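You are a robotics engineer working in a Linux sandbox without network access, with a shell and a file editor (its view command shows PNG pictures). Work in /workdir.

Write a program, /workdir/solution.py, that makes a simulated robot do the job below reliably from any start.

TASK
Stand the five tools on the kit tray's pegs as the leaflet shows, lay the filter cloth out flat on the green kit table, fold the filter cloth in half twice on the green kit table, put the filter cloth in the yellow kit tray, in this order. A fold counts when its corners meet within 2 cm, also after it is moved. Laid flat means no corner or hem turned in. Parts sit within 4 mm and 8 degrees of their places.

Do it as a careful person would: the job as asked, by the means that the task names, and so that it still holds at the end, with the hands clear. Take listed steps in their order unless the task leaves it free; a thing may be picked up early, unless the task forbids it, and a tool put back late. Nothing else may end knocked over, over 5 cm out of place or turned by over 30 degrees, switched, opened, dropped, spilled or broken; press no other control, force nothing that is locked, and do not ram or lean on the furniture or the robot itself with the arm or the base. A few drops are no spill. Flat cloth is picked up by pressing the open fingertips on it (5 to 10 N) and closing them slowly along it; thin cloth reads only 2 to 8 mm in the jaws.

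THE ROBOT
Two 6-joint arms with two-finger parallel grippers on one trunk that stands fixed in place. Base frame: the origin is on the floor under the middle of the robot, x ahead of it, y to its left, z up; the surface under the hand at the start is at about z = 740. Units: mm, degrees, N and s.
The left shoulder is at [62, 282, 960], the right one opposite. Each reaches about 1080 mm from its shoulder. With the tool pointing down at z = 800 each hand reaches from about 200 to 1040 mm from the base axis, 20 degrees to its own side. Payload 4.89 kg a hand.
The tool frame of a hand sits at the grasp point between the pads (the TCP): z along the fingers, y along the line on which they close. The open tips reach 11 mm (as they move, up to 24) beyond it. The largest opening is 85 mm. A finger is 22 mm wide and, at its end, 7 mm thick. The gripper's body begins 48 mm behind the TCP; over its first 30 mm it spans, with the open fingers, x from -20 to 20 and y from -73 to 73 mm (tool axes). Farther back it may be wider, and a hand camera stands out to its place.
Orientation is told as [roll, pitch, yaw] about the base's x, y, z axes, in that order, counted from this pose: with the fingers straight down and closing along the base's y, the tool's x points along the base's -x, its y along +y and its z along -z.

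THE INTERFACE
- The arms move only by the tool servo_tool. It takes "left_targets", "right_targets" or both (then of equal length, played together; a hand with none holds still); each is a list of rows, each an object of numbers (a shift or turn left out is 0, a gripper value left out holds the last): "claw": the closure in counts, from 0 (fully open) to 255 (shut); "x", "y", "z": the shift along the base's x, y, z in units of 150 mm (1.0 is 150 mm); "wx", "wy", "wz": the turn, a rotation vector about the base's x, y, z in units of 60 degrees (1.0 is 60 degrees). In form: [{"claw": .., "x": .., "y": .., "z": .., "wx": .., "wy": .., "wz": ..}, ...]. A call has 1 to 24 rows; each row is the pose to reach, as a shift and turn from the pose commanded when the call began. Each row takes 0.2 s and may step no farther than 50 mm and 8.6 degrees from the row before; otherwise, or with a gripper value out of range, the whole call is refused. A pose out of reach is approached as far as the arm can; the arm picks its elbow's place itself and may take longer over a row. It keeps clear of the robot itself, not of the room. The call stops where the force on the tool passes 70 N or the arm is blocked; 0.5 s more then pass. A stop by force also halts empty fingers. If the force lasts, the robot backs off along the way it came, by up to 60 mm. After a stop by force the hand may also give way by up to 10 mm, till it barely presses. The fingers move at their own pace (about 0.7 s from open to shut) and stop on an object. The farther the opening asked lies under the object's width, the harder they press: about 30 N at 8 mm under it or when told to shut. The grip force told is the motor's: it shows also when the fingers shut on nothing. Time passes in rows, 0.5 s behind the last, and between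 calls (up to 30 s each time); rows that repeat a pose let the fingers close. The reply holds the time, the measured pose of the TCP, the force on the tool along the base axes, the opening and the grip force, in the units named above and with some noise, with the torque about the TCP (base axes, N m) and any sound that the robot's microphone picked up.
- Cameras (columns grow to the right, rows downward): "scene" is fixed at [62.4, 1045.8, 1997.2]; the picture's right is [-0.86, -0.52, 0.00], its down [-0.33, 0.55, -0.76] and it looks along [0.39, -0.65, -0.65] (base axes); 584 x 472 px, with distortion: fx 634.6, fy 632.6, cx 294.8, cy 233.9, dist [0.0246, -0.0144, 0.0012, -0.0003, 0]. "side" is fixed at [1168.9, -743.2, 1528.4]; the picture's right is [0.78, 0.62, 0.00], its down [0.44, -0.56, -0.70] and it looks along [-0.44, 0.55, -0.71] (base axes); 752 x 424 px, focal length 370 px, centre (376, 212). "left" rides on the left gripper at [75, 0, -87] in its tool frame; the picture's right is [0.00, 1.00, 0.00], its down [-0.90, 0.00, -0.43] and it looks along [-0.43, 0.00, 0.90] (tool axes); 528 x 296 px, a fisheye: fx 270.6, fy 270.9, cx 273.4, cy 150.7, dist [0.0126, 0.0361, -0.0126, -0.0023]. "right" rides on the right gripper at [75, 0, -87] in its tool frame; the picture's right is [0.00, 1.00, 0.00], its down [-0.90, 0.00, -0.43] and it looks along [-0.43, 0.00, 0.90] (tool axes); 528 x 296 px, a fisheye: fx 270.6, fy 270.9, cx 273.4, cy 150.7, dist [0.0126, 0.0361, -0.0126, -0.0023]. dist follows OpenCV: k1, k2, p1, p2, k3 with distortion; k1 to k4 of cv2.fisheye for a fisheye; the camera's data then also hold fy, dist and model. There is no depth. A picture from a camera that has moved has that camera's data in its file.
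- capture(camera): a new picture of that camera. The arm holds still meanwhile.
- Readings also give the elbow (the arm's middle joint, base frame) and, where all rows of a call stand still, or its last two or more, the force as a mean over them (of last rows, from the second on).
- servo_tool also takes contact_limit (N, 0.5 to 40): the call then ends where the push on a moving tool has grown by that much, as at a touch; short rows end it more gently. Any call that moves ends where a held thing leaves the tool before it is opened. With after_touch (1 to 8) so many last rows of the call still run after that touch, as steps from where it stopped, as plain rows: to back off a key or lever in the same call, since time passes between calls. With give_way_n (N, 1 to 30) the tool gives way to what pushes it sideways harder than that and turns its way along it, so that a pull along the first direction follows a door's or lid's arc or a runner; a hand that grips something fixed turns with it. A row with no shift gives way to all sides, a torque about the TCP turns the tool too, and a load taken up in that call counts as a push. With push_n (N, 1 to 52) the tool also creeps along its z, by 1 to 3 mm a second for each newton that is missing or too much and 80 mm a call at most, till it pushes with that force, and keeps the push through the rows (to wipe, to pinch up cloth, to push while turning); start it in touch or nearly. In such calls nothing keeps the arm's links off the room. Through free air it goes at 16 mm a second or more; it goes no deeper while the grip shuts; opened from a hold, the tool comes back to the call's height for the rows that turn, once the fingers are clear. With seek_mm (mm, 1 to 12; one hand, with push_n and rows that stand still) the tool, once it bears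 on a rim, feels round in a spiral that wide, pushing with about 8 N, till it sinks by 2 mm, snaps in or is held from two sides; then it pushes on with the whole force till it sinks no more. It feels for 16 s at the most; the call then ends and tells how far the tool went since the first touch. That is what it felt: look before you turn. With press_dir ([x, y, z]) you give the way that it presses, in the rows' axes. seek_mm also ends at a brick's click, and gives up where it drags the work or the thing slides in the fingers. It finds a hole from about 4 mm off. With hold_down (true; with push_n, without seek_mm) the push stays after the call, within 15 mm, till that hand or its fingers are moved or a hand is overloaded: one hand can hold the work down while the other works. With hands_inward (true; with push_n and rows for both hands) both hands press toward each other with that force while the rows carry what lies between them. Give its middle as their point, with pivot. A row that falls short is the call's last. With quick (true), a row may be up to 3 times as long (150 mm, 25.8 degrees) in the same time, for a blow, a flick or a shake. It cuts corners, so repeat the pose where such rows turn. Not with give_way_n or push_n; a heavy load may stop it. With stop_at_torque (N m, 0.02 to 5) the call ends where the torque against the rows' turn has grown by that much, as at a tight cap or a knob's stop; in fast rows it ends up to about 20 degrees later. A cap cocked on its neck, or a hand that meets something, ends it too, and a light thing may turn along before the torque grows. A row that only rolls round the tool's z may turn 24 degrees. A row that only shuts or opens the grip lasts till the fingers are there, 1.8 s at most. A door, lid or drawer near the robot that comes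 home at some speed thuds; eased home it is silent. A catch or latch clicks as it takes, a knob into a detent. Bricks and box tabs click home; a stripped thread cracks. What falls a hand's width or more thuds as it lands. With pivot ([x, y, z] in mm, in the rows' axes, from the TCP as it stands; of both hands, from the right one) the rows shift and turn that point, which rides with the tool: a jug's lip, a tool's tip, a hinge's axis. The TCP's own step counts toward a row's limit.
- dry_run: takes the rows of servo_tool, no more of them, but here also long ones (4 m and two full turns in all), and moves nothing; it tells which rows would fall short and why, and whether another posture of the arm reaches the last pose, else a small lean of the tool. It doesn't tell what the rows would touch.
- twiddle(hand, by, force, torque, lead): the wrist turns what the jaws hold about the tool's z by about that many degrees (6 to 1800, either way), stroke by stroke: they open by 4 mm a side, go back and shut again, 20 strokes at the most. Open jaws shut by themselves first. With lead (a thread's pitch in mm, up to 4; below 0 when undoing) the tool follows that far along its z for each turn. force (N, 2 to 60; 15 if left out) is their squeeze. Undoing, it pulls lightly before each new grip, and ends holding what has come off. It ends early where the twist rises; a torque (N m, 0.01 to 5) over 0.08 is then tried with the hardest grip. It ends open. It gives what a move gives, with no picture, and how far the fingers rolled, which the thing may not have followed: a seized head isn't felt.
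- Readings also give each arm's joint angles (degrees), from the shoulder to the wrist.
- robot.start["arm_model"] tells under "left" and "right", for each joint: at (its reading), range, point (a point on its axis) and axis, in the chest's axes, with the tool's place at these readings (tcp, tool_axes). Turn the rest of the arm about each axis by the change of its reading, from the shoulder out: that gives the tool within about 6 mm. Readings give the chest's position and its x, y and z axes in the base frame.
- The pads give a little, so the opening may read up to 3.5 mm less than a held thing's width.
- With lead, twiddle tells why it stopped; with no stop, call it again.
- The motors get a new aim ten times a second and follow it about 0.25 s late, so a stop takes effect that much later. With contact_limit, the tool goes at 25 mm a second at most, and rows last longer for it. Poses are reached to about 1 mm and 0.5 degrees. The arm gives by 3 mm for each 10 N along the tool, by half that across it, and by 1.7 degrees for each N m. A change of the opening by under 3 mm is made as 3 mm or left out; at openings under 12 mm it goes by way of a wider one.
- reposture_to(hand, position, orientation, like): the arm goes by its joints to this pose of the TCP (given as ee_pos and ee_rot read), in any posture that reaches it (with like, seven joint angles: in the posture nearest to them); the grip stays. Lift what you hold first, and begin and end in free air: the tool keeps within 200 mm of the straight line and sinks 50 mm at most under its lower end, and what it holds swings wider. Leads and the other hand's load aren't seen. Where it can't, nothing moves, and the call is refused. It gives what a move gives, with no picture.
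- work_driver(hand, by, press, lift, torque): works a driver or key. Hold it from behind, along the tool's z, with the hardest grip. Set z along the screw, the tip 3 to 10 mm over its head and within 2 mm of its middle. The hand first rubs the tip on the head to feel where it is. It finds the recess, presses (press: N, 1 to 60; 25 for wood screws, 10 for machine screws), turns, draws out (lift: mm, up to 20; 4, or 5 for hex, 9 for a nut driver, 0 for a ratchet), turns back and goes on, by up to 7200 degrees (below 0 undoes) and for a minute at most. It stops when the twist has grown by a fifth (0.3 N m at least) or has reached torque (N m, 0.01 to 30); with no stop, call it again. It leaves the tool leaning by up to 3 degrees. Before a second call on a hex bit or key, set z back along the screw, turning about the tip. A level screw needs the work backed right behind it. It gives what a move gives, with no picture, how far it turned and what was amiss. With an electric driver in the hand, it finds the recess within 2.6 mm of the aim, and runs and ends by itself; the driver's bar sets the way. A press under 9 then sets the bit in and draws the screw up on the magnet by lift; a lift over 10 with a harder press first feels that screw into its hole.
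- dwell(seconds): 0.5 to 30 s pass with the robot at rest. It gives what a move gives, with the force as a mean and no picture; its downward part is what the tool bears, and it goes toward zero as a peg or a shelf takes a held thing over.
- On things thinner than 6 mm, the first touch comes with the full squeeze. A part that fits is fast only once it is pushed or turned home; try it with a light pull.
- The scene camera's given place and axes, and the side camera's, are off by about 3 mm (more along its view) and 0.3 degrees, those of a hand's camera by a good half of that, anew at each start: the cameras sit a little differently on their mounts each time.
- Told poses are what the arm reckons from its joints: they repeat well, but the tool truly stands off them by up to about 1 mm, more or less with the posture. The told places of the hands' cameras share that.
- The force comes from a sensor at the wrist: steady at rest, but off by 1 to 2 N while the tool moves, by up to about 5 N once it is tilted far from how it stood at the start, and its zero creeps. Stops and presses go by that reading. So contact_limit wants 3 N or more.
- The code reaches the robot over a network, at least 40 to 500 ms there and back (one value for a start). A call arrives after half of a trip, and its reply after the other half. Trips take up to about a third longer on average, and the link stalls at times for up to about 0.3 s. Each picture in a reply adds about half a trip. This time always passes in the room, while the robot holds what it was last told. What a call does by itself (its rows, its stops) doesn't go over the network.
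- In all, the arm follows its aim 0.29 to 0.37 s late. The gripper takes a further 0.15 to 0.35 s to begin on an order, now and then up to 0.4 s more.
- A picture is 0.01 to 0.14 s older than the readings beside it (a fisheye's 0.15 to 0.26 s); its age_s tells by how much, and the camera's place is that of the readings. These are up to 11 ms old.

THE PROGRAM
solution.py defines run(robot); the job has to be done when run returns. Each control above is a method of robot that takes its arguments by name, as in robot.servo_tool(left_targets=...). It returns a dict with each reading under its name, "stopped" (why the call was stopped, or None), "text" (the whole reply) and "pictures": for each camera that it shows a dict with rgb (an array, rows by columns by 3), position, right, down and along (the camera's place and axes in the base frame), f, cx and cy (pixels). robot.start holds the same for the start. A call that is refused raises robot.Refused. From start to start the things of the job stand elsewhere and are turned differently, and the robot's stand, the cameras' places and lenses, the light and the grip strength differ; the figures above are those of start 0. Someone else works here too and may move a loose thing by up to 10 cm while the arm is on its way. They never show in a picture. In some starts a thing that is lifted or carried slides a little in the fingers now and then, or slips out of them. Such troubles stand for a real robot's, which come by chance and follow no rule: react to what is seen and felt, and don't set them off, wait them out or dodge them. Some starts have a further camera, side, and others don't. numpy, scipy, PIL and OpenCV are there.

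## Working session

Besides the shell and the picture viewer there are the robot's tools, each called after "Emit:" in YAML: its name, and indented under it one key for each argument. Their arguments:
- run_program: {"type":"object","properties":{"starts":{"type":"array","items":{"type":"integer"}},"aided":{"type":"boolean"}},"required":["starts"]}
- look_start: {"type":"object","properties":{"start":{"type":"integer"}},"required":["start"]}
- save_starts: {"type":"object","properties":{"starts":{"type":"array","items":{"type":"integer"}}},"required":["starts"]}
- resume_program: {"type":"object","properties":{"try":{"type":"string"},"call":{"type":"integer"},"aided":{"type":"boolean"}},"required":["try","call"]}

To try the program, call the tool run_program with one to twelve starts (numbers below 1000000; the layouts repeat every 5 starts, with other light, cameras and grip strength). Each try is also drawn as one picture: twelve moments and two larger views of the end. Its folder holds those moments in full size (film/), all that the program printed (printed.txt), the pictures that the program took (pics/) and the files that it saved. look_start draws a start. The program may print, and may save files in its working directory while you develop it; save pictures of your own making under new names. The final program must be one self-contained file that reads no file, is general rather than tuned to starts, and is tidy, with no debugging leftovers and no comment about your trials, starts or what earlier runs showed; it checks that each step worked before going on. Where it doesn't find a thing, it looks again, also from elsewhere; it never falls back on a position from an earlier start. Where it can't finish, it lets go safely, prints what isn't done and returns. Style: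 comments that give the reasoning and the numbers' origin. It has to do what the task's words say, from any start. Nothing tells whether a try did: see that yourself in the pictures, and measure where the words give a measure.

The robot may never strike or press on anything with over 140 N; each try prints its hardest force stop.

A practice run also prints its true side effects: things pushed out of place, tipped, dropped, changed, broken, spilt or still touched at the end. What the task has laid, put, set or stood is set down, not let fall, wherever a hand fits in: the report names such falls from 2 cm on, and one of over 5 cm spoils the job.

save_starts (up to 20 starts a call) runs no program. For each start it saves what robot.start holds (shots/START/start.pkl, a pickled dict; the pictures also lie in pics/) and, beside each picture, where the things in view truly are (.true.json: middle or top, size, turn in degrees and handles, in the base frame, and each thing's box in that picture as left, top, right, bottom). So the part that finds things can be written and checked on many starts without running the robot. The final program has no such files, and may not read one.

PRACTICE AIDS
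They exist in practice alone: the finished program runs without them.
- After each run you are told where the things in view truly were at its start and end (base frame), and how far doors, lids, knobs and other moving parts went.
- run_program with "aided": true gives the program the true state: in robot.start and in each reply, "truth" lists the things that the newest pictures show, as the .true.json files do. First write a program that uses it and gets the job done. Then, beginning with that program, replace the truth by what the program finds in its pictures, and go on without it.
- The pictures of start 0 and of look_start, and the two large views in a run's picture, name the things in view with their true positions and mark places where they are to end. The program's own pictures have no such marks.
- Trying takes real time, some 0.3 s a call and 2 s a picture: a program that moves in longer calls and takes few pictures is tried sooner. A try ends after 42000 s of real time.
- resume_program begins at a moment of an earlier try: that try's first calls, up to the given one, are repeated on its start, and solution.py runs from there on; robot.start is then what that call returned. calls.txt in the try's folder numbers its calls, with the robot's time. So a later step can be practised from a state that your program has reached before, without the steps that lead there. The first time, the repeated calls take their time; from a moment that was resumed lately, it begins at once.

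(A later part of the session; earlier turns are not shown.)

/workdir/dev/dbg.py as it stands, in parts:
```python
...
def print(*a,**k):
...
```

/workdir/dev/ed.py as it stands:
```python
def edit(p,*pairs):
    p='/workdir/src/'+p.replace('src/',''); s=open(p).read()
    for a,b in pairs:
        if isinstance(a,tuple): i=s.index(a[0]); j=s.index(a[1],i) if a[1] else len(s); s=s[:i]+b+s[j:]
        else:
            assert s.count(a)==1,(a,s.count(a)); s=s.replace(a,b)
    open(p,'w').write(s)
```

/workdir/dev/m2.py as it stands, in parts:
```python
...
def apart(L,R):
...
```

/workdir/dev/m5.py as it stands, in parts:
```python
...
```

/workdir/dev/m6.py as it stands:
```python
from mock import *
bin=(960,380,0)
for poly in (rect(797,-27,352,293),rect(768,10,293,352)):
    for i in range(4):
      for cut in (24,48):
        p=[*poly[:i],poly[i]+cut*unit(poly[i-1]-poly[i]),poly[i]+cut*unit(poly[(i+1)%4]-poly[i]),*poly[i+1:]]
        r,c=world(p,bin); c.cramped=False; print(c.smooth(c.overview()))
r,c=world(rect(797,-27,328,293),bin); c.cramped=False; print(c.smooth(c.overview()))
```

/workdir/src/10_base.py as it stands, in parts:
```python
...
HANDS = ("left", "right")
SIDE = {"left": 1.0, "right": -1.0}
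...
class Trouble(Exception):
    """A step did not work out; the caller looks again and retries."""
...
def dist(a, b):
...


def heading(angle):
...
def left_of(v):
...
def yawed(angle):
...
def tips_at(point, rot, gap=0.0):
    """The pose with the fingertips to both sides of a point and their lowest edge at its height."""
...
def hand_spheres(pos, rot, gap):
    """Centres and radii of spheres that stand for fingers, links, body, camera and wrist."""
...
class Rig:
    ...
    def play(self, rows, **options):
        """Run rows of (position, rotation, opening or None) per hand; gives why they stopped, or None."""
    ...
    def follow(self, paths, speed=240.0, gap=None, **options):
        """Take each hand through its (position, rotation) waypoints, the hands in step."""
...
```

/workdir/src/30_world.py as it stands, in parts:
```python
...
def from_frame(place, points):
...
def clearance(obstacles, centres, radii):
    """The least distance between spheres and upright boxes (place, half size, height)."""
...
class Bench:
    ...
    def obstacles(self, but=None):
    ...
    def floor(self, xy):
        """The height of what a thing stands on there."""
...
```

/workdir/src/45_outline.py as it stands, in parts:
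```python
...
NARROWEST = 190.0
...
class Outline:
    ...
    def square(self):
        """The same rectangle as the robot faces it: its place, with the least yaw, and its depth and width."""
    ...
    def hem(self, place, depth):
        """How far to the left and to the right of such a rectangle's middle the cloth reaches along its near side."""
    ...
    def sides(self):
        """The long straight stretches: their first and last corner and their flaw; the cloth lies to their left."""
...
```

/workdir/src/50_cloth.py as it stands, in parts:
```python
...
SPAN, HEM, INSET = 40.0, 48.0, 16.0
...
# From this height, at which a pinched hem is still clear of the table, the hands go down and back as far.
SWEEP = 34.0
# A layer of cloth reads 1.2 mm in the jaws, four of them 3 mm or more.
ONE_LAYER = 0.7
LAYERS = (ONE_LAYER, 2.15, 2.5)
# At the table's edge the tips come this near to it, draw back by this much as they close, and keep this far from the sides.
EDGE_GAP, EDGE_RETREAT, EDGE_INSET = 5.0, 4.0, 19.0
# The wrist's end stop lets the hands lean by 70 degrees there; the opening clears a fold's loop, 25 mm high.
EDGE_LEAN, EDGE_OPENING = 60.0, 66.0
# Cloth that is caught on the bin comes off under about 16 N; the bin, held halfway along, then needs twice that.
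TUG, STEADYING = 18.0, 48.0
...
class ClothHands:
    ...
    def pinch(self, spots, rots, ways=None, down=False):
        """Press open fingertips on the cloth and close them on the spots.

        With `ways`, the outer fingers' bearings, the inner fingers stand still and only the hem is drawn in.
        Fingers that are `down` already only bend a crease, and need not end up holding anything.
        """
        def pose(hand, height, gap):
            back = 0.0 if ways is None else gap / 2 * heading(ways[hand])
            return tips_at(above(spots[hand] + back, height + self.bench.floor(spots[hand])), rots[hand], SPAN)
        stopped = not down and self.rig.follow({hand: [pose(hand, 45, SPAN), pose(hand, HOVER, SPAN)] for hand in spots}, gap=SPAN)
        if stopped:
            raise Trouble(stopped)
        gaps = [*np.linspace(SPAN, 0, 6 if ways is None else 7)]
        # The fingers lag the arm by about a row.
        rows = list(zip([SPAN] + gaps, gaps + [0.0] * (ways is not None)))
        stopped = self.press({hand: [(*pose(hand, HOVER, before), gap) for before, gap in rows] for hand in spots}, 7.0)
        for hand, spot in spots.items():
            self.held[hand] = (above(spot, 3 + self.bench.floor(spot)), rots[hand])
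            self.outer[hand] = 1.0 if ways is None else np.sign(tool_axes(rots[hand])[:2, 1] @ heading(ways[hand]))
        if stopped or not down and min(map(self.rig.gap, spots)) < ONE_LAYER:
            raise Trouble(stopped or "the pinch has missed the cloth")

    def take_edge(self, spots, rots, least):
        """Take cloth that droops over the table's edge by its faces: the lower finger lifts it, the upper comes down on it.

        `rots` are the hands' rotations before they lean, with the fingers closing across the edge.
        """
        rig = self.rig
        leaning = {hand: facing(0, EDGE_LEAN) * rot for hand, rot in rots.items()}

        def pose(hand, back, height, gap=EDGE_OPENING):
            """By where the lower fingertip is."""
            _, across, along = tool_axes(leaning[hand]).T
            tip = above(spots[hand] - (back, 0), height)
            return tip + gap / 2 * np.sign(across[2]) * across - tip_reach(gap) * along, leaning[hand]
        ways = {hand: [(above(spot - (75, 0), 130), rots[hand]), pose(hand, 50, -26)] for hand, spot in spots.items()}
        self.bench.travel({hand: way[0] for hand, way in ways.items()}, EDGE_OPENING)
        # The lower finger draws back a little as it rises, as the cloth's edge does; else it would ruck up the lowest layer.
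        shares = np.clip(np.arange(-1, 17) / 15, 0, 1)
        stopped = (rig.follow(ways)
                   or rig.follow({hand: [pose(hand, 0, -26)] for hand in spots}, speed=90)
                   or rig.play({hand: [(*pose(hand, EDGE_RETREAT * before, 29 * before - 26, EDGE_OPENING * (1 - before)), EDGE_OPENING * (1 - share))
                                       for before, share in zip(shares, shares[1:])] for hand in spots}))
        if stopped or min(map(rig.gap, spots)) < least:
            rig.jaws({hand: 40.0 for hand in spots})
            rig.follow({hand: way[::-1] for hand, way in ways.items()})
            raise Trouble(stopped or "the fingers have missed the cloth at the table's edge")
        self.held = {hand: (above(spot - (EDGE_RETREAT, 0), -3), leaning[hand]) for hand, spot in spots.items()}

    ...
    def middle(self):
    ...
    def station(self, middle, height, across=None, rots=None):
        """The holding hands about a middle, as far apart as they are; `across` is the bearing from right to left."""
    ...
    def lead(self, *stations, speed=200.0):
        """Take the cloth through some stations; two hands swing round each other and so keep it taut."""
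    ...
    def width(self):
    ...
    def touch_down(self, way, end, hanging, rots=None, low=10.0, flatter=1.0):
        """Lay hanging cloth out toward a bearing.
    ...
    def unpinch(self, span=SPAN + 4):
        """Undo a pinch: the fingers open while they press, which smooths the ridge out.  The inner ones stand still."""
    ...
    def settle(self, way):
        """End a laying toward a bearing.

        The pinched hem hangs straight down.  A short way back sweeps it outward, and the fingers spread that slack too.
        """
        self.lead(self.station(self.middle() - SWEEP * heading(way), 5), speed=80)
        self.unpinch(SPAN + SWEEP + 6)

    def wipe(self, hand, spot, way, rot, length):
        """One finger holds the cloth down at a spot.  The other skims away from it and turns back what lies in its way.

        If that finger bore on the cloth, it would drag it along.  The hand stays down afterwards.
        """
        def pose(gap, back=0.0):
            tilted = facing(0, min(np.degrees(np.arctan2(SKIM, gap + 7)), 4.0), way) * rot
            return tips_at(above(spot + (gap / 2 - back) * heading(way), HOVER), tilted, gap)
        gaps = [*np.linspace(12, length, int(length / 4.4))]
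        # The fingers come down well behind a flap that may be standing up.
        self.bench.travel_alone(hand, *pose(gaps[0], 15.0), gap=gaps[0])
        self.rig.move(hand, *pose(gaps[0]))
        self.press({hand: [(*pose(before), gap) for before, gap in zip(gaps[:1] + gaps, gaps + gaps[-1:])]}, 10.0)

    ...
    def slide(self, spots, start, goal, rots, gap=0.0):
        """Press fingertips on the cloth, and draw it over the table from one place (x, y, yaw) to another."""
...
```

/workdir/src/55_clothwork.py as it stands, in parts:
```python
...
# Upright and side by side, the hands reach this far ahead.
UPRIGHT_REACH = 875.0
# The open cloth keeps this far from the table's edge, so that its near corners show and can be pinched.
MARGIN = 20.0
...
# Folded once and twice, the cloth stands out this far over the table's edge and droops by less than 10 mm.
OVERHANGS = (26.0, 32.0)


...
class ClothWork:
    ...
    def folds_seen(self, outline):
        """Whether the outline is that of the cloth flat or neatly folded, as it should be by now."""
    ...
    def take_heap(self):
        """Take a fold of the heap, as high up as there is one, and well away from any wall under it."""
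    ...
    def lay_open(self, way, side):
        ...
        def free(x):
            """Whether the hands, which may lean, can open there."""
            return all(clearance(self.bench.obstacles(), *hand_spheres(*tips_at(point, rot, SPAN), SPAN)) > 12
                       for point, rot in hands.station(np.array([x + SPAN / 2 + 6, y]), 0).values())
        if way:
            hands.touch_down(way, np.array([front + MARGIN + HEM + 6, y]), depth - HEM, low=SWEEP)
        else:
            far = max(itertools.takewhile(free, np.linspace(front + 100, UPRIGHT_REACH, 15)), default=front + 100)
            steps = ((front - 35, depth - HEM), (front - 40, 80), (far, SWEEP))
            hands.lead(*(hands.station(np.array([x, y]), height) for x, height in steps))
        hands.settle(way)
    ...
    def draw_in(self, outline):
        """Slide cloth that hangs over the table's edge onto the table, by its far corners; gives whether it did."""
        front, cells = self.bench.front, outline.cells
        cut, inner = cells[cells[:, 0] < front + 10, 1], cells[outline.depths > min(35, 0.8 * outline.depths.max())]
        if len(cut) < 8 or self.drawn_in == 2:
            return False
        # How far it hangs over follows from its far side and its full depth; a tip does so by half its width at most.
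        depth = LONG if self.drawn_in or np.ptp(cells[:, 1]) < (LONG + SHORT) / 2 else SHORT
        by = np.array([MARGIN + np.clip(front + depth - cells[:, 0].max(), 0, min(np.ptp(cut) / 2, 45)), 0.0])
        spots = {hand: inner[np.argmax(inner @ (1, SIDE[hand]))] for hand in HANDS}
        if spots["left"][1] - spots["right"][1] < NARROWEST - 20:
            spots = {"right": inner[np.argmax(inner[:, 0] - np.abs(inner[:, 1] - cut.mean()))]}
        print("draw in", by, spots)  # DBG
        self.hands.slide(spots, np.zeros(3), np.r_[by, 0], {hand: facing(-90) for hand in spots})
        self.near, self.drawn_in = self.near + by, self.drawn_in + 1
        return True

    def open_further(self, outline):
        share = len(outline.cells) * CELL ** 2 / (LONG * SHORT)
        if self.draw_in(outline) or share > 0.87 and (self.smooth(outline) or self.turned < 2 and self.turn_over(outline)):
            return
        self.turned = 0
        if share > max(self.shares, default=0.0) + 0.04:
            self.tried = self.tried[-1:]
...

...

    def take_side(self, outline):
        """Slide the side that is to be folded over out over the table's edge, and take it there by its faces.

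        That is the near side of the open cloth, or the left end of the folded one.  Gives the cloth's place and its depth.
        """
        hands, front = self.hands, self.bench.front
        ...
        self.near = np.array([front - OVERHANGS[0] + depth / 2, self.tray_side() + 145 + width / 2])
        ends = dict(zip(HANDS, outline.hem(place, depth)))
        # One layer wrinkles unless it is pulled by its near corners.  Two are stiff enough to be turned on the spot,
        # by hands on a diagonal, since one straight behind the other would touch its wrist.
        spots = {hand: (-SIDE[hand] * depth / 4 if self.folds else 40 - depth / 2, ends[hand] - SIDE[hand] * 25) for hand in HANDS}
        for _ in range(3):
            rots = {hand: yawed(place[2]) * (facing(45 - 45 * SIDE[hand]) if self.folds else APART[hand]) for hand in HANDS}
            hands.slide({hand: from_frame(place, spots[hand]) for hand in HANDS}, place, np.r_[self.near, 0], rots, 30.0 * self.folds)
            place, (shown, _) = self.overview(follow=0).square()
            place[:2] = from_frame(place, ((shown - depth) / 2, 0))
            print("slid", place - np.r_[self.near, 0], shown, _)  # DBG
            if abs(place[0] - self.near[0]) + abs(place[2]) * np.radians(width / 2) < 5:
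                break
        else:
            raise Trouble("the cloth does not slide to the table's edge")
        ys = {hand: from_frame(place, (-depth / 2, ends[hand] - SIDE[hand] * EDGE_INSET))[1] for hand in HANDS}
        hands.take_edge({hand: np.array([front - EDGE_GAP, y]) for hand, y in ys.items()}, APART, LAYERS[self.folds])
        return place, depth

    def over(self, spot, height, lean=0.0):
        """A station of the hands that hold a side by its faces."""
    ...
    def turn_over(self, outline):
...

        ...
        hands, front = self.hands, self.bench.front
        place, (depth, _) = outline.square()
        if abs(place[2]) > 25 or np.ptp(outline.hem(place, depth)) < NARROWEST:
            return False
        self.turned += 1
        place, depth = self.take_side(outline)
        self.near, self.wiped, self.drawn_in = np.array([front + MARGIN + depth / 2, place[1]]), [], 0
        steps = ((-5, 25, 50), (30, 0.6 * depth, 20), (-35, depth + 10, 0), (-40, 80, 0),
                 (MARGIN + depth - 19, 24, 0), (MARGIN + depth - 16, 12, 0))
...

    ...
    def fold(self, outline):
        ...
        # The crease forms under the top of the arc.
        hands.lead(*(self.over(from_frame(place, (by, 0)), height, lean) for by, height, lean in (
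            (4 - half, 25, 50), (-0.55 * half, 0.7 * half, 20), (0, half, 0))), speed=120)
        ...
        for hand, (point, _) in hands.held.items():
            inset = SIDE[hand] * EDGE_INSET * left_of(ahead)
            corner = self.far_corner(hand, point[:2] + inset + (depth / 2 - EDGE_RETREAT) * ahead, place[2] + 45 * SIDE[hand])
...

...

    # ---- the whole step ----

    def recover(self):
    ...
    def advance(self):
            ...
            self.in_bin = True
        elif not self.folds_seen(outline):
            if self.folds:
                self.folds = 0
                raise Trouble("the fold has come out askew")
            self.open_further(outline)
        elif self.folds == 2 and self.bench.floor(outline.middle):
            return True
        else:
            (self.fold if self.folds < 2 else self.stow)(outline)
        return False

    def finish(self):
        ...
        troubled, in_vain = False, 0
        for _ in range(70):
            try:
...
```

View /workdir/tmp/a.png

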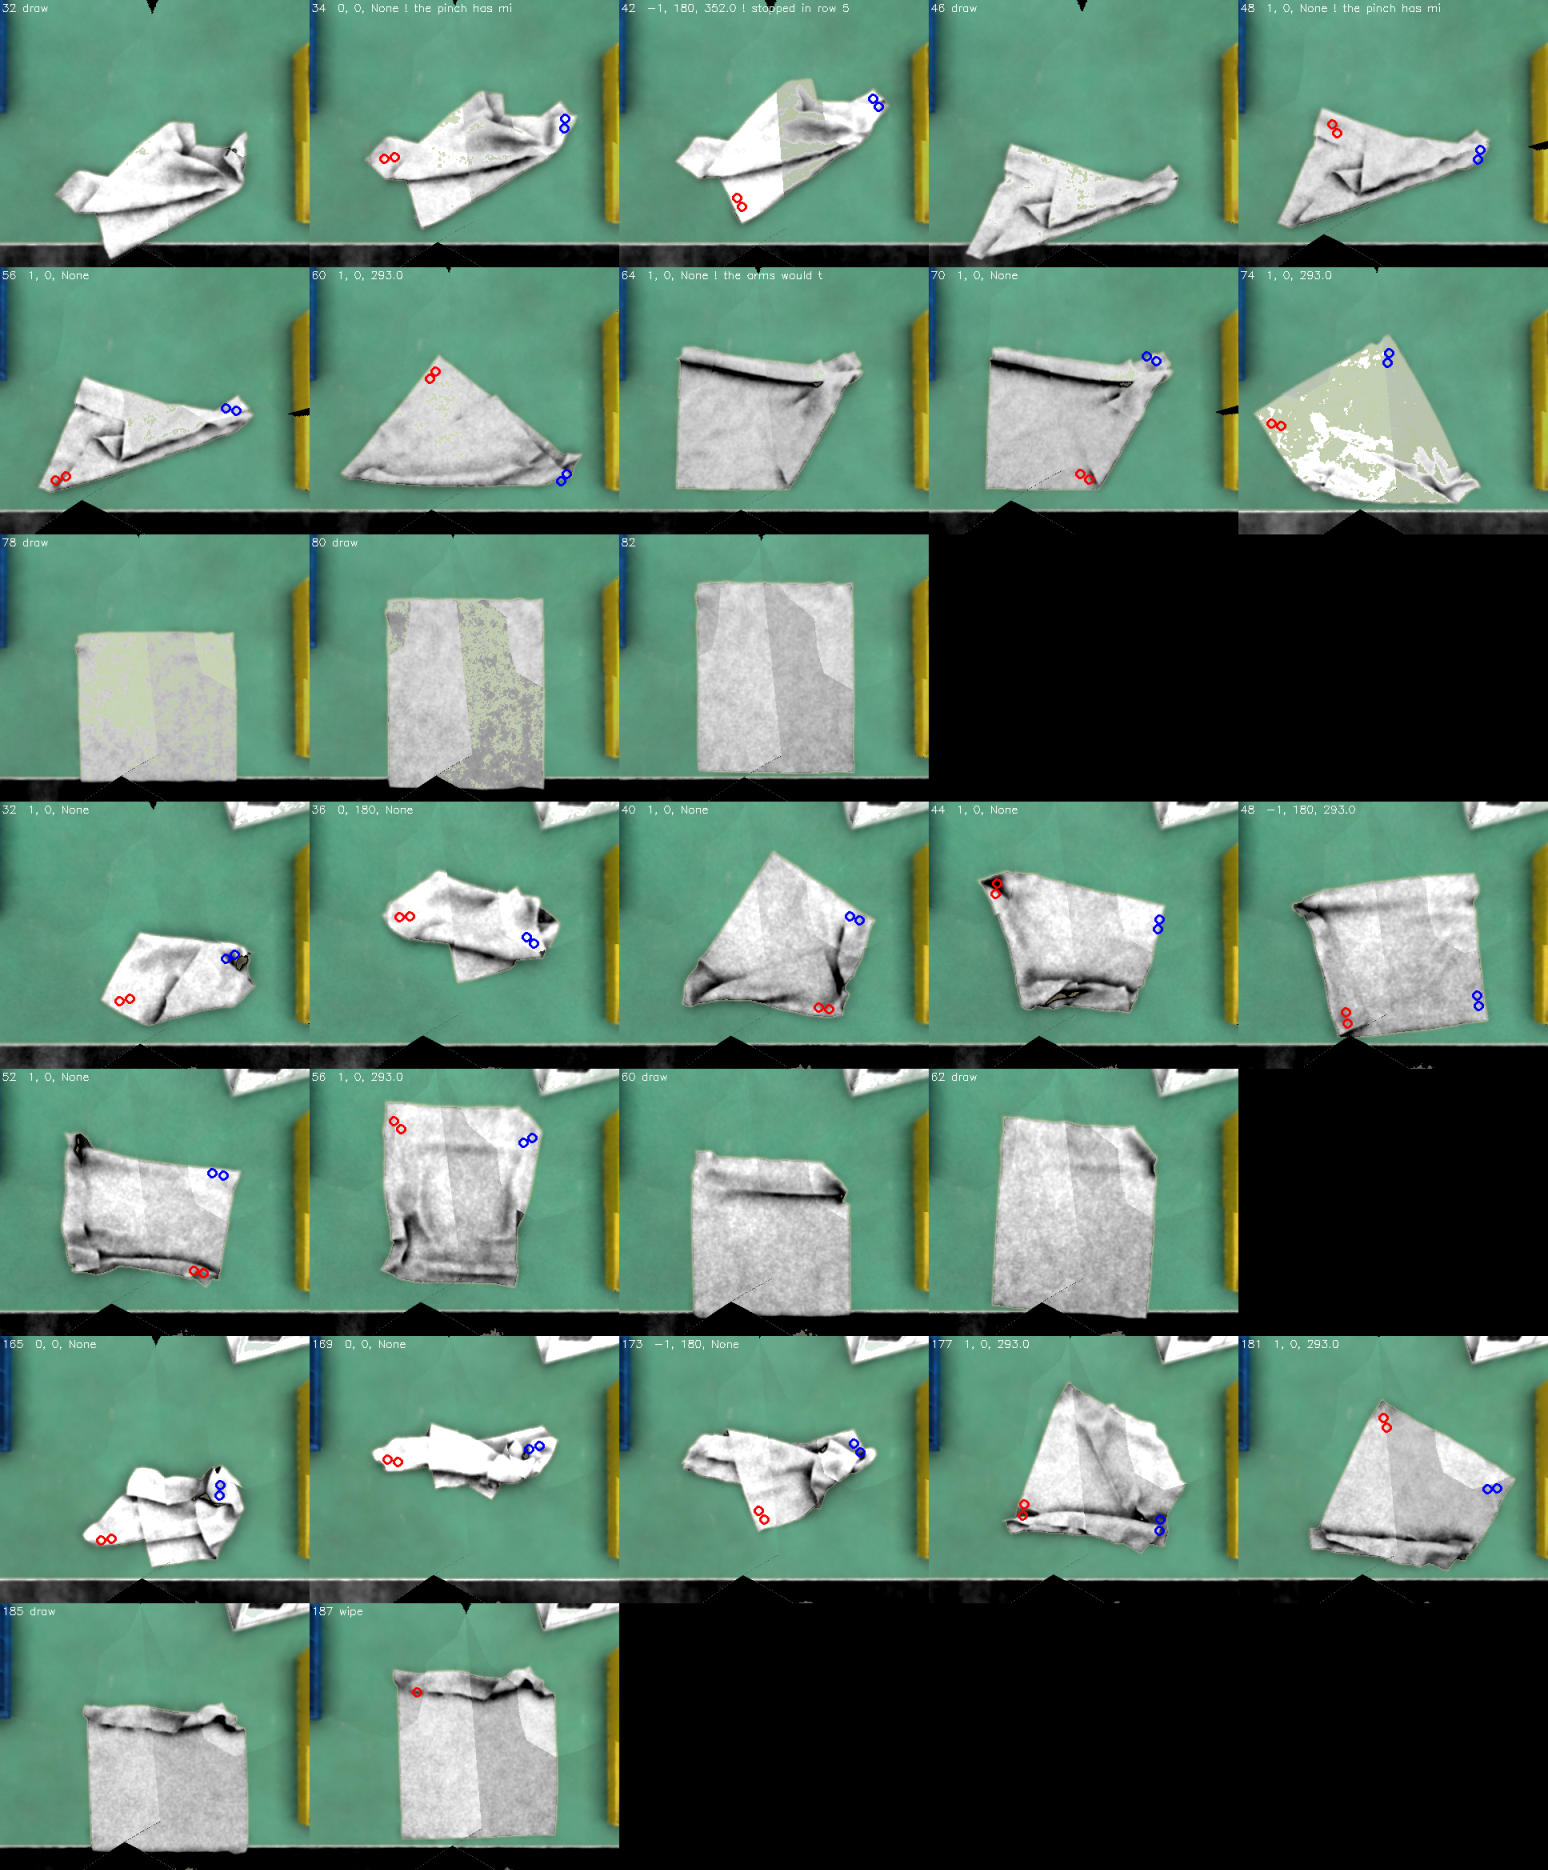

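View /workdir/tmp/b.png

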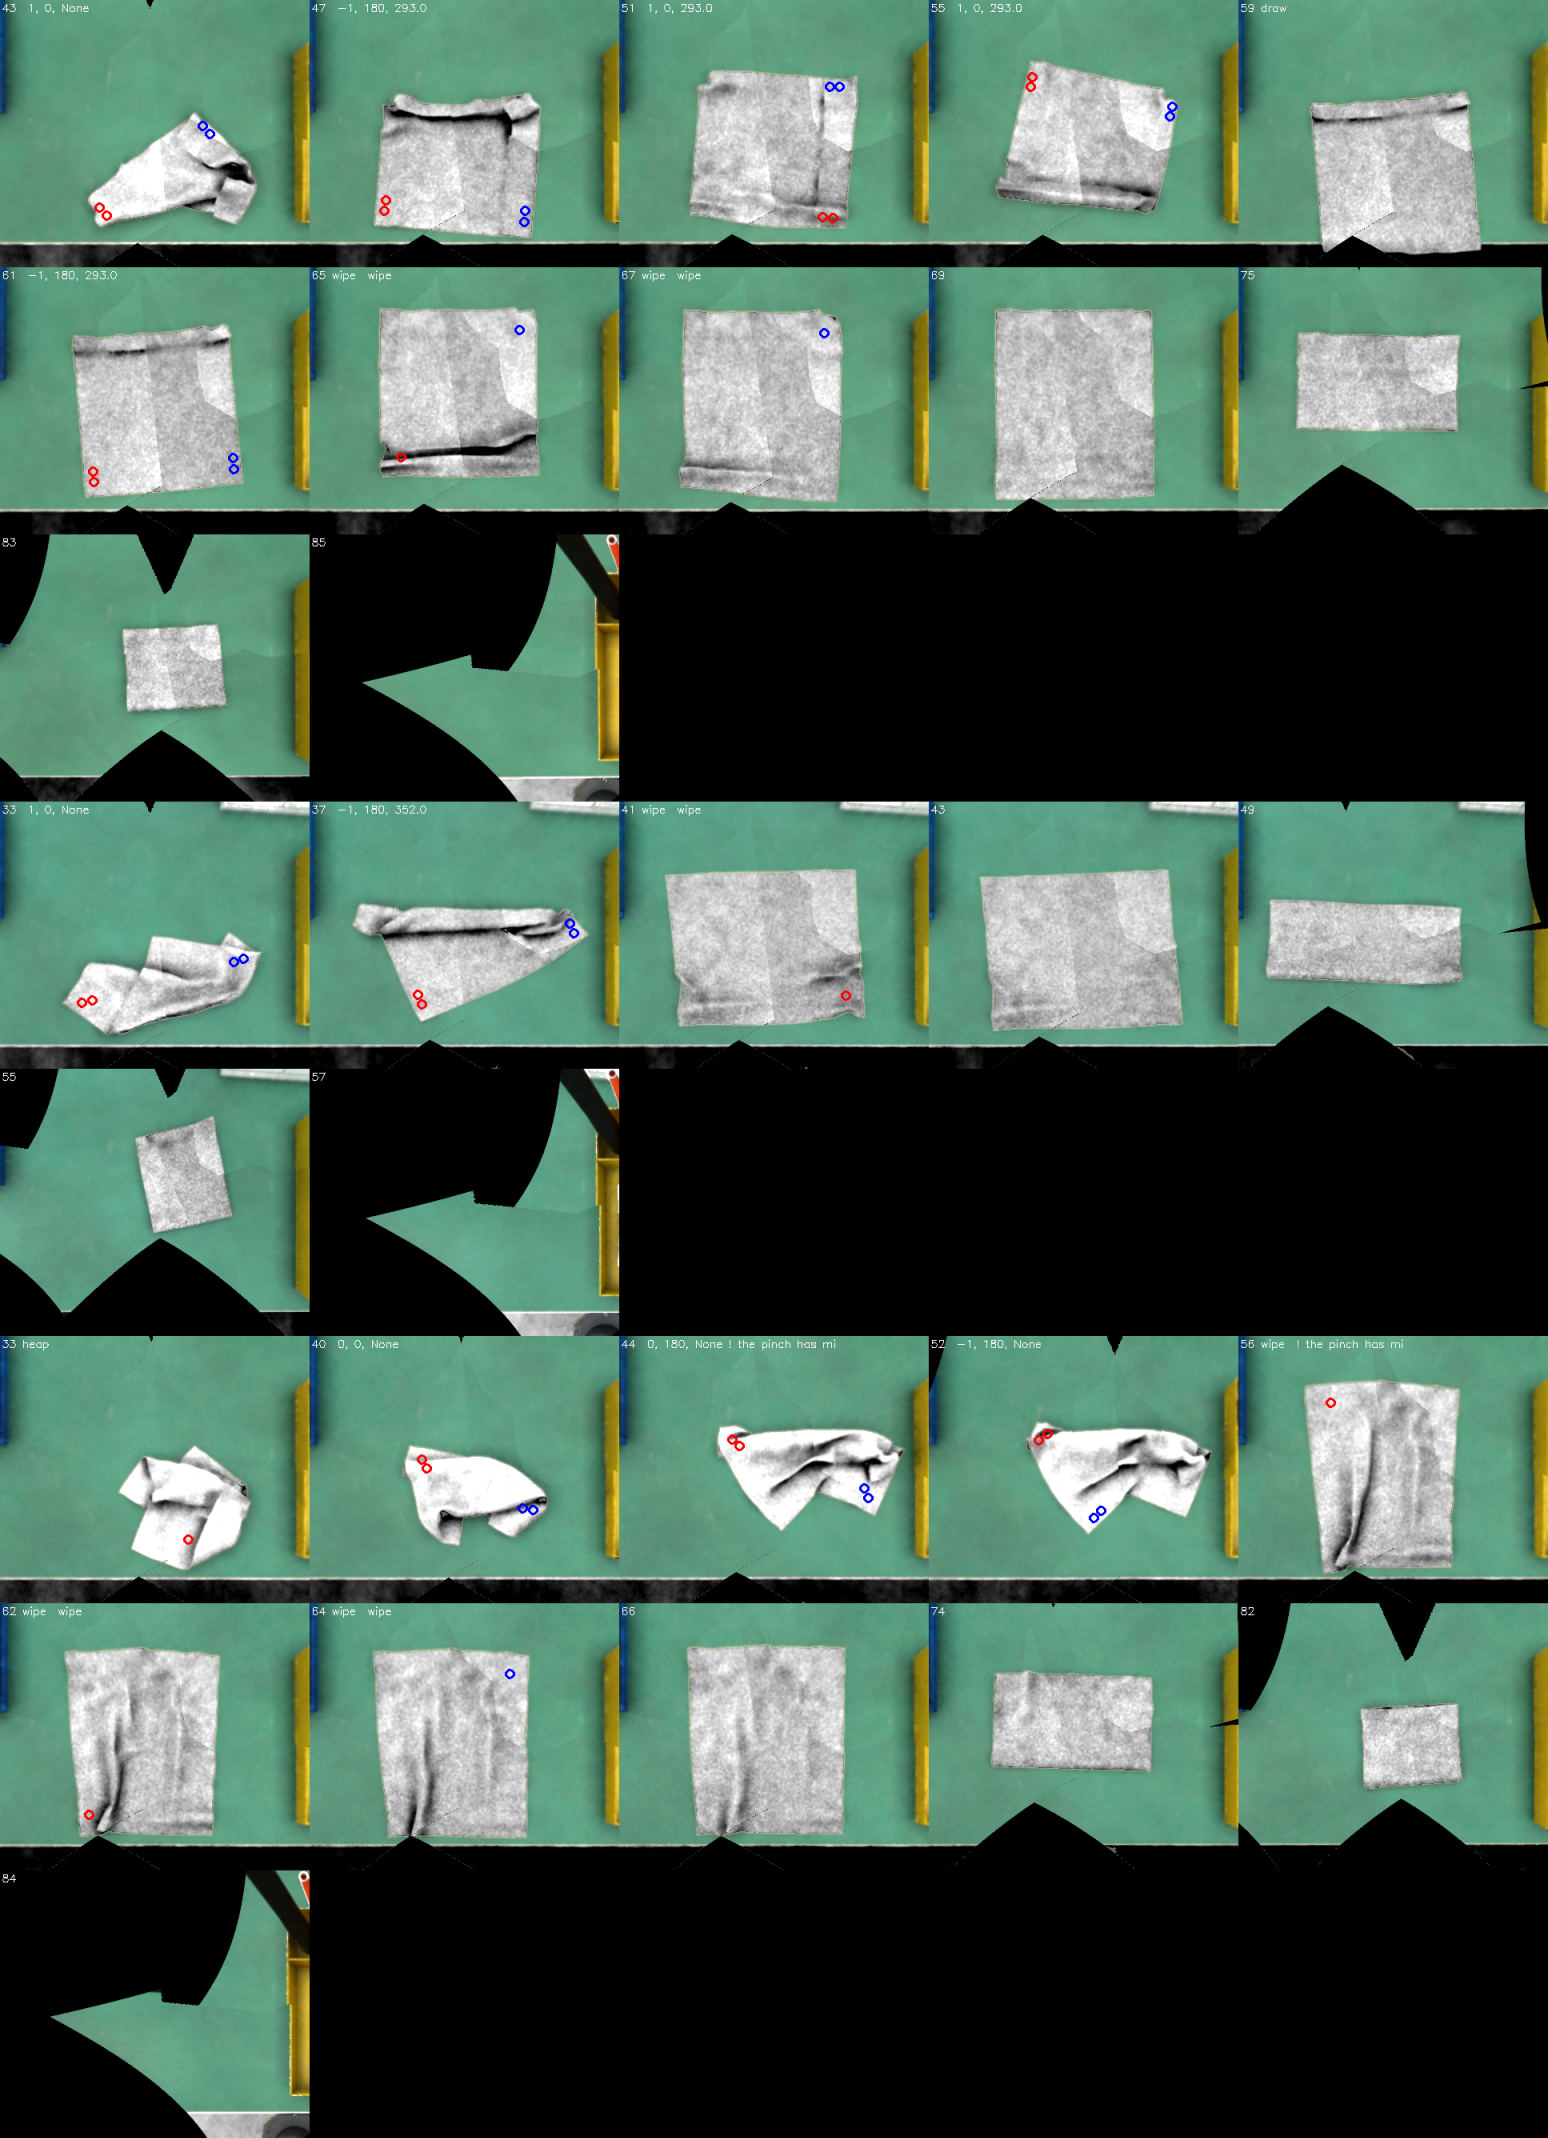

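```bash
cd /workdir; cp -r src old/src_088; cd dev; python3 - <<'E'
from ed import *
edit('50_cloth.py',
("""# At the table's edge the tips come this near to it, draw back by this much as they close, and keep this far from the sides.
EDGE_GAP, EDGE_RETREAT, EDGE_INSET = 5.0, 4.0, 19.0
# The wrist's end stop lets the hands lean by 70 degrees there; the opening clears a fold's loop, 25 mm high.
EDGE_LEAN, EDGE_OPENING = 60.0, 66.0
""","""# At the table's edge the tips come this near to it, and have drawn back by this much when they close.
EDGE_GAP, EDGE_RETREAT = 5.0, 4.0
# The wrist's end stop lets the hands lean by 70 degrees there; the opening clears a fold's loop, 25 mm high.
EDGE_LEAN, EDGE_OPENING = 60.0, 74.0
# The lower fingertip's way there, as (back, height).  A drooping hem meets the pad end on and would buckle
# if it were pushed straight up, so the pad keeps outside the arc in which that hem swings up.
SCOOP = [(0, -32), (0, -26), (3, -20), (6, -14), (9, -7), (9, -2), (6.5, 1), (EDGE_RETREAT, 3)]
"""),
("""pose(hand, 50, -26)] for hand""","""pose(hand, 50, SCOOP[0][1])] for hand"""),
(("        # The lower finger draws back a little as it rises","        if stopped or min(map(rig.gap, spots)) < least:"),
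"""        # The fingers lag the arm by about a row.
        gaps = np.linspace(EDGE_OPENING, 0, 19)
        rows = list(zip(SCOOP + SCOOP[-1:] * len(gaps), gaps, [*gaps[1:], 0.0]))
        stopped = (rig.follow(ways)
                   or rig.follow({hand: [pose(hand, *SCOOP[0])] for hand in spots}, speed=90)
                   or rig.play({hand: [(*pose(hand, *tip, before), gap) for tip, before, gap in rows] for hand in spots}))
"""),
(("        The pinched hem hangs straight down.","    def wipe("),
'''        The pinched hem hangs straight down.  A short way back sweeps it outward, but leaves a pleat behind the fingers.
        Just over the table they go ahead again, which pulls that out.
        """
        end = self.middle()
        self.lead(self.station(end - SWEEP * heading(way), 5), self.station(end + PULL * heading(way), 4), speed=80)
        self.unpinch(SPAN + 16)

'''),
("""SWEEP = 34.0
""","""SWEEP = 34.0
# Cloth that is led down from that height comes to lie about this much farther ahead.
PULL = 14.0
"""))
edit('55_clothwork.py',
("UPRIGHT_REACH = 875.0","UPRIGHT_REACH = 882.0"),
("""OVERHANGS = (26.0, 32.0)
""","""OVERHANGS = (24.5, 32.0)
# There the fingers keep this far from a side, and this far from a fold, whose loop would jam between them.
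EDGE_INSET, FOLD_INSET = 19.0, 28.0
"""),
("""            \"\"\"Whether the hands, which may lean, can open there.\"\"\"
            return all(clearance(self.bench.obstacles(), *hand_spheres(*tips_at(point, rot, SPAN), SPAN)) > 12
                       for point, rot in hands.station(np.array([x + SPAN / 2 + 6, y]), 0).values())
        if way:
            hands.touch_down(way, np.array([front + MARGIN + HEM + 6, y]), depth - HEM, low=SWEEP)
        else:
            far = max(itertools.takewhile(free, np.linspace(front + 100, UPRIGHT_REACH, 15)), default=front + 100)
            steps = ((front - 35, depth - HEM), (front - 40, 80), (far, SWEEP))
""","""            \"\"\"Whether the hands, which may lean, can stand open there.\"\"\"
            return all(clearance(self.bench.obstacles(), *hand_spheres(*tips_at(point, rot, SPAN), SPAN)) > 12
                       for point, rot in hands.station(np.array([x, y]), 0).values())
        if way:
            hands.touch_down(way, np.array([front + MARGIN + HEM + PULL + 6, y]), depth - HEM - PULL, low=SWEEP)
        else:
            far = max(itertools.takewhile(free, np.linspace(front + 130, UPRIGHT_REACH, 15)), default=front + 130)
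            steps = ((front - 35, depth - HEM), (front - 40, 80), (far - PULL - SPAN / 2 - 8, SWEEP))
"""),
("cells[outline.depths > min(35, 0.8 * outline.depths.max())]","cells[outline.depths > min(25, 0.8 * outline.depths.max())]"),
("min(np.ptp(cut) / 2, 45))","min(np.ptp(cut) / 2, 62))"),
("        if self.draw_in(outline) or share > 0.87 and (","        if share > 0.87 and ("),
("""    def take_side(self, outline):
""","""    def take_side(self, outline, ends=None):
"""),
("""        That is the near side of the open cloth, or the left end of the folded one.  Gives the cloth's place and its depth.
""","""        That is the near side of the open cloth, or the left end of the folded one, whose fold then lies to the right.
        `ends` tell how far that side reaches to the left and right, if it isn't whole.  Gives the cloth's place, depth and width.
"""),
("""        ends = dict(zip(HANDS, outline.hem(place, depth)))
""","""        self.drawn_in, ends = 0, dict(zip(HANDS, ends or (width / 2, -width / 2)))
"""),
("""        for _ in range(3):
            rots = {hand: yawed(place[2])""","""        for leeway in (5, 7, 9):
            rots = {hand: yawed(place[2])"""),
("""            hands.slide({hand: from_frame(place, spots[hand]) for hand in HANDS}, place, np.r_[self.near, 0], rots, 30.0 * self.folds)
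""","""            # The cloth stays about 2 mm behind the fingers.
            hands.slide({hand: from_frame(place, spots[hand]) for hand in HANDS}, place, np.r_[self.near - (2, 0), 0], rots, 30.0 * self.folds)
"""),
("np.radians(width / 2) < 5:","np.radians(width / 2) < leeway:"),
("""        ys = {hand: from_frame(place, (-depth / 2, ends[hand] - SIDE[hand] * EDGE_INSET))[1] for hand in HANDS}
""","""        insets = {"left": EDGE_INSET, "right": FOLD_INSET if self.folds else EDGE_INSET}
        ys = {hand: from_frame(place, (-depth / 2, ends[hand] - SIDE[hand] * insets[hand]))[1] for hand in HANDS}
"""),
("""        return place, depth

""","""        return place, depth, width

"""),
("""        if abs(place[2]) > 25 or np.ptp(outline.hem(place, depth)) < NARROWEST:
            return False
        self.turned += 1
        place, depth = self.take_side(outline)
        self.near, self.wiped, self.drawn_in = np.array([front + MARGIN + depth / 2, place[1]]), [], 0
""","""        ends = outline.hem(place, depth)
        if abs(place[2]) > 25 or np.ptp(ends) < NARROWEST:
            return False
        self.turned += 1
        place, depth, _ = self.take_side(outline, ends)
        self.near, self.wiped = np.array([front + MARGIN + depth / 2, place[1]]), []
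"""),
("""        place, depth = self.take_side(outline)
        half, ahead = dist(hands.middle(), place[:2]), heading(place[2])
""","""        place, depth, width = self.take_side(outline)
        ahead = heading(place[2])
        half = (place[:2] - hands.middle()) @ ahead
        asides = {hand: (point[:2] - place[:2]) @ left_of(ahead) for hand, (point, _) in hands.held.items()}
"""),
("self.over(from_frame(place, (by, 0)), height, lean) for by, height, lean in (","self.over(from_frame(place, (by, sum(asides.values()) / 2)), height, lean) for by, height, lean in ("),
("inset = SIDE[hand] * EDGE_INSET * left_of(ahead)","inset = (SIDE[hand] * width / 2 - asides[hand]) * left_of(ahead)"),
("""        place, (depth, _) = outline.square()
        grip, trailing""","""        self.drawn_in, (place, (depth, _)) = 0, outline.square()
        grip, trailing"""),
("""        elif not self.folds_seen(outline):
            if self.folds:
                self.folds = 0
                raise Trouble("the fold has come out askew")
            self.open_further(outline)
        elif self.folds == 2 and self.bench.floor(outline.middle):
            return True
        else:
            (self.fold if self.folds < 2 else self.stow)(outline)
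        return False
""","""        elif self.folds_seen(outline):
            if self.folds == 2 and self.bench.floor(outline.middle):
                return True
            (self.fold if self.folds < 2 else self.stow)(outline)
        elif not self.draw_in(outline):
            (self.start_over if self.folds else self.open_further)(outline)
        return False
"""),
("""    # ---- the whole step ----
""","""    def start_over(self, outline):
        \"\"\"Held by two corners, a fold would stay in; hung from one point, it falls apart.\"\"\"
        print("filter cloth: the fold has come out askew")
        self.folds, self.near, self.shares = 0, outline.middle, []
        self.take_heap()

    # ---- the whole step ----
"""),
("for _ in range(70):","for _ in range(100):"))
E
cat mock.py m4.py; python3 m5.py | grep -v far; python3 m6.py | tail -3; python3 m4.py | tail -20
```

```text
# kinematic mock: cloth is a flat polygon drawn on a green table; catches typos and reach problems
from util import *
import util
from ik import ik,q0,slack,links
G=Rig.__init__.__globals__
class Mock:
    class Refused(Exception): pass
    def __init__(s,poly):
        s.poly=np.array(poly,float); s.p={h:(PARKED[h][0].copy(),facing(0)) for h in HANDS}; s.g={h:85. for h in HANDS}; s.start=s.state(); s.t=0; s.bench=None; s.v=False; s.q={h:ik(h,*s.p[h],q0(h)) for h in HANDS}
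    def state(s):
        d={'stopped':None}
        for h in HANDS: d.update({h+'_ee_pos':s.p[h][0],h+'_ee_rot':s.p[h][1].as_euler('xyz',degrees=True),h+'_finger_gap':max(s.g[h],3.5),h+'_contact_force':[0,0,0],h+'_grasp_force':20*(s.g[h]<4)})
        return d
    def servo_tool(s,**k):
        import sys
        f=sys._getframe(1); n=[]
        while f:
            if f.f_code.co_name not in('play','follow','move','shift'): n.append(f.f_code.co_name)
            f=f.f_back
        P={}
        for h in HANDS:
            o,r=s.p[h]; P[h]=[]
            for row in k.get(h+'_targets',[]):
                q=(o+150*np.array([row[a] for a in 'xyz']),Rotation.from_rotvec([60*row['w'+a] for a in 'xyz'],degrees=True)*r)
                assert dist(q[0],s.p[h][0])<50.01 and np.degrees((q[1]*s.p[h][1].inv()).magnitude())<8.61,n
                s.p[h]=q; s.g[h]=85.2*(1-row['claw']/255) if 'claw' in row else s.g[h]; P[h].append((*q,s.g[h]))
            if P[h]:
                m=min(reach_margin(h,*q[:2]) for q in P[h]); c=min(clearance(s.bench.obstacles(),*hand_spheres(*q)) for q in P[h])
                if m<0 or c<3 or s.v: print('  ',n[:2],h,'margin %.0f clear %.0f'%(m,c),s.p[h][0]-[0,0,740],s.p[h][1].as_euler('xyz',degrees=True))
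        N=max(map(len,P.values())); s.t+=0.2*N+1
        dm=999; sl={h:np.full(6,999.) for h in HANDS}; low=999
        for i in range(N):
            B=[]
            for h in HANDS:
                pose=P[h][i] if P[h] else (*s.p[h],s.g[h]); s.q[h]=ik(h,*pose[:2],s.q[h]); sl[h]=np.minimum(sl[h],slack(h,s.q[h]))
                (a,ra),(b,rb)=hand_spheres(*pose),links(h,s.q[h]); k=ra<44; B.append((np.vstack([a[k],b]),np.r_[ra[k],rb])); low=min(low,clearance(s.bench.obstacles()+[((999,0,0),np.array([400.,1000]),0)],b,rb))
            (a,ra),(b,rb)=B; dm=min(dm,(np.linalg.norm(a[:,None]-b,axis=-1)-ra[:,None]-rb).min())
        if s.v or dm<25 or low<20 or min(map(min,sl.values()))<4: print('       arms apart %d links clear %d'%(dm,low),*['%s j%d %d'%(h,sl[h].argmin()+1,sl[h].min()) for h in HANDS],n[:2],*[s.q[h].astype(int) for h in HANDS])
        return s.state()
    def capture(s,camera):
        pos,rot=s.p[camera]; A=tool_axes(rot); ax=CAMERA_AXES@A.T
        d=dict(rgb=np.zeros((296,528,3),np.uint8),position=pos+A@CAMERA_IN_TOOL,right=ax[0],down=ax[1],along=ax[2],f=270.,cx=273,cy=150,dist=[0,0,0,0],model='fisheye')
        p=Picture(d,0); xy=p.on_level(np.stack(np.meshgrid(np.arange(528),np.arange(296)),-1),0); im=d['rgb']; im[:]=(130,120,110); im[xy[...,0]>603]=TABLE_RGB
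        m=cv2.fillPoly(np.zeros((2000,2000),np.uint8),[np.round(s.poly+[0,1000]).astype(np.int32)],1); ij=np.clip(np.round(xy+[0,1000]),0,1999).astype(int)
        for b,c in((s.bench.tray,(240,200,40)),(s.bench.bin,(20,90,200))):
            for h in (0,b.height/2,b.height): im[box_distance(b.place,b.half,p.on_level(np.stack(np.meshgrid(np.arange(528),np.arange(296)),-1),h))<0]=c
        im[m[ij[...,1],ij[...,0]]>0]=(210,195,170)
        return {'pictures':{camera:d}}
def world(poly,bin=(963,254,10),tray=(805,-425,0)):
    r=Mock(poly); b=r.bench=Bench(Rig(r)); b.tray.place=np.array(tray,float); b.bin.place=np.array(bin,float); b.front=599.
    b.top=(GRID[...,0]>603)&(GRID[...,1]>-736)&(GRID[...,1]<536)
    for t in b.tools: t.place=np.r_[b.peg(t),ToolWork(b).wanted_yaw(t)]
    c=ClothWork(b); c.near=np.mean(poly,axis=0); c.in_bin=False; return r,c
def rect(x,y,a,b,yaw=0): return from_frame((x,y,yaw),np.array([(1,1),(-1,1),(-1,-1),(1,-1)])*[a/2,b/2])
if __name__=='__main__':
  for bin in ((963,254,10),(932,172,1)):
    for name,poly,folds in (('dogear',[(788+175,-150+146-30),(788+175-30,-150+146),*rect(788,-150,349,291)[1:]],0),('over',rect(750,-130,349,291,8),0),('half',rect(740,100,160,340,10),0),('tri',[(620,0),(640,380),(800,150)],0),
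        ('flat',rect(788,-150,349,291),0),('flat2',rect(759,-105,291,349),0),('once',rect(764,-150,172,292),1),('once2',rect(760,-110,292,172),1),('twice',rect(692,-120,143,172),2)):
        r,c=world(poly,bin); c.folds=folds; print('==',name)
        if folds==1:
            def f(*a,rise=c.hands.rise): r.poly=rect(719,-108,292,172); rise(*a)
            c.hands.rise=f
        for i in range(1+(name=='dogear')): c.advance()
        print('t',int(r.t))
    r,c=world(rect(930,250,120,200),bin); c.in_bin=True; print('== heap'); c.take_heap(); c.lay_in_line(); c.bench.gauge_box(c.bench.bin); print(c.bench.bin.place)
from mock import *
bin=(960,375,0)
for name,poly,folds in (('dogearfar',[(797+176,-27+146-30),(797+176-30,-27+146),*rect(797,-27,352,293)[1:]],0),('farside',rect(833,-26,284,306),0),('over',rect(740,-27,352,293,5),0),('overL',rect(730,-27,293,352,-5),0),('half',rect(740,-60,160,300,10),0),('tri',[(620,-200),(640,130),(800,-50)],0),('triover',[(540,0),(880,130),(880,-170)],0),
    ('flat',rect(797,-27,352,293),0),('flat2',rect(768,-27,293,352),0),('once',rect(764,-27,172,292),1),('once2',rect(760,-27,292,172),1)):
    r,c=world(poly,bin); c.folds=folds; c.cramped=False; print('==',name)
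    if folds==1:
        def f(*a,rise=c.hands.rise): r.poly=rect(719,-108,292,172); rise(*a)
        c.hands.rise=f
    for i in range(1+(name=='dogearfar')): c.advance()
    print('t',int(r.t))
# which sides of an open cloth can be held
for poly in (rect(797,-27,352,293),rect(768,-27,293,352),rect(810,-27,352,293,6)):
    r,c=world(poly,bin); o=c.overview()
    for first,last,fl in o.sides():
        out=bearing(last.point-first.point)-90
        for way in (0,180):
            if abs(wrap(way-out))<105:
                corners=dict(zip(HANDS if way else HANDS[::-1],((first,-1),(last,1))))
                print(int(wrap(out)),way,int(dist(first.point,last.point)),'%.0f'%c.plan_corners(corners,wrap(way-out))[0])
== over long
slid [-2.5 -0.1  0. ] 264.0 352.0
t 47
== over short
slid [-1.5  0.5  0. ] 319.99993896484375 293.99993896484375
t 47
== fold y
slid [-2.8 -0.3  0. ] 264.0 352.0
in jaws 18.25 [837.8 180. ]
in jaws 18.25 [ 837.8 -134. ]
t 45
== fold x
slid [-1.5  0.1  0. ] 321.99993896484375 293.99993896484375
in jaws 17.000152587890625 [899.  121.9]
in jaws 17.000152587890625 [ 899.  -133.9]
t 45
== fold 45
slid [-1.5  0.8  0. ] 320.0 294.0
in jaws 17.0 [899.  121.9]
in jaws 17.0 [ 899.  -134.2]
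t 47
== fold2
slid [-4.5 -0.2  0. ] 261.99993896484375 173.99996948242188
in jaws 20.000152587890625 [831.   6.]
in jaws 20.000152587890625 [ 831. -127.]
t 48
== fold2b
slid [-4.  -0.4  0. ] 320.0 144.0
in jaws 19.5 [891.5 -24.1]
in jaws 19.5 [ 891.5 -126.9]
t 48
== stow
t 39
== stowb
t 39
wipe [972.   89.2] -1 12 24.031812244546863
wipe [620.   89.2] -179 12 3.573836502189714
True
== dogearfar
folds 0 excess [-0.  1.] fill 0.993 flaws [1001, 54, 46, 46] [797. -28.   0.] 0
wipe [973. 119.] 45 22 9.695966346573261
folds 0 excess [-2.  1.] fill 0.999 flaws [22, 50, 829, 54] [796. -28. 180.] 0
slid [ 44.2 -22.    0. ] 350.0 294.0
slid [ 44.2 -22.    0. ] 350.0 294.0
slid [ 44.2 -22.    0. ] 350.0 294.0Traceback (most recent call last):
  File "/workdir/dev/m4.py", line 9, in <module>
    for i in range(1+(name=='dogearfar')): c.advance()
                                           ~~~~~~~~~^^
  File "lib", line 2232, in advance
  File "lib", line 2068, in open_further
  File "lib", line 2130, in turn_over
  File "lib", line 2109, in take_side
Trouble: the cloth does not slide to the table's edge
```

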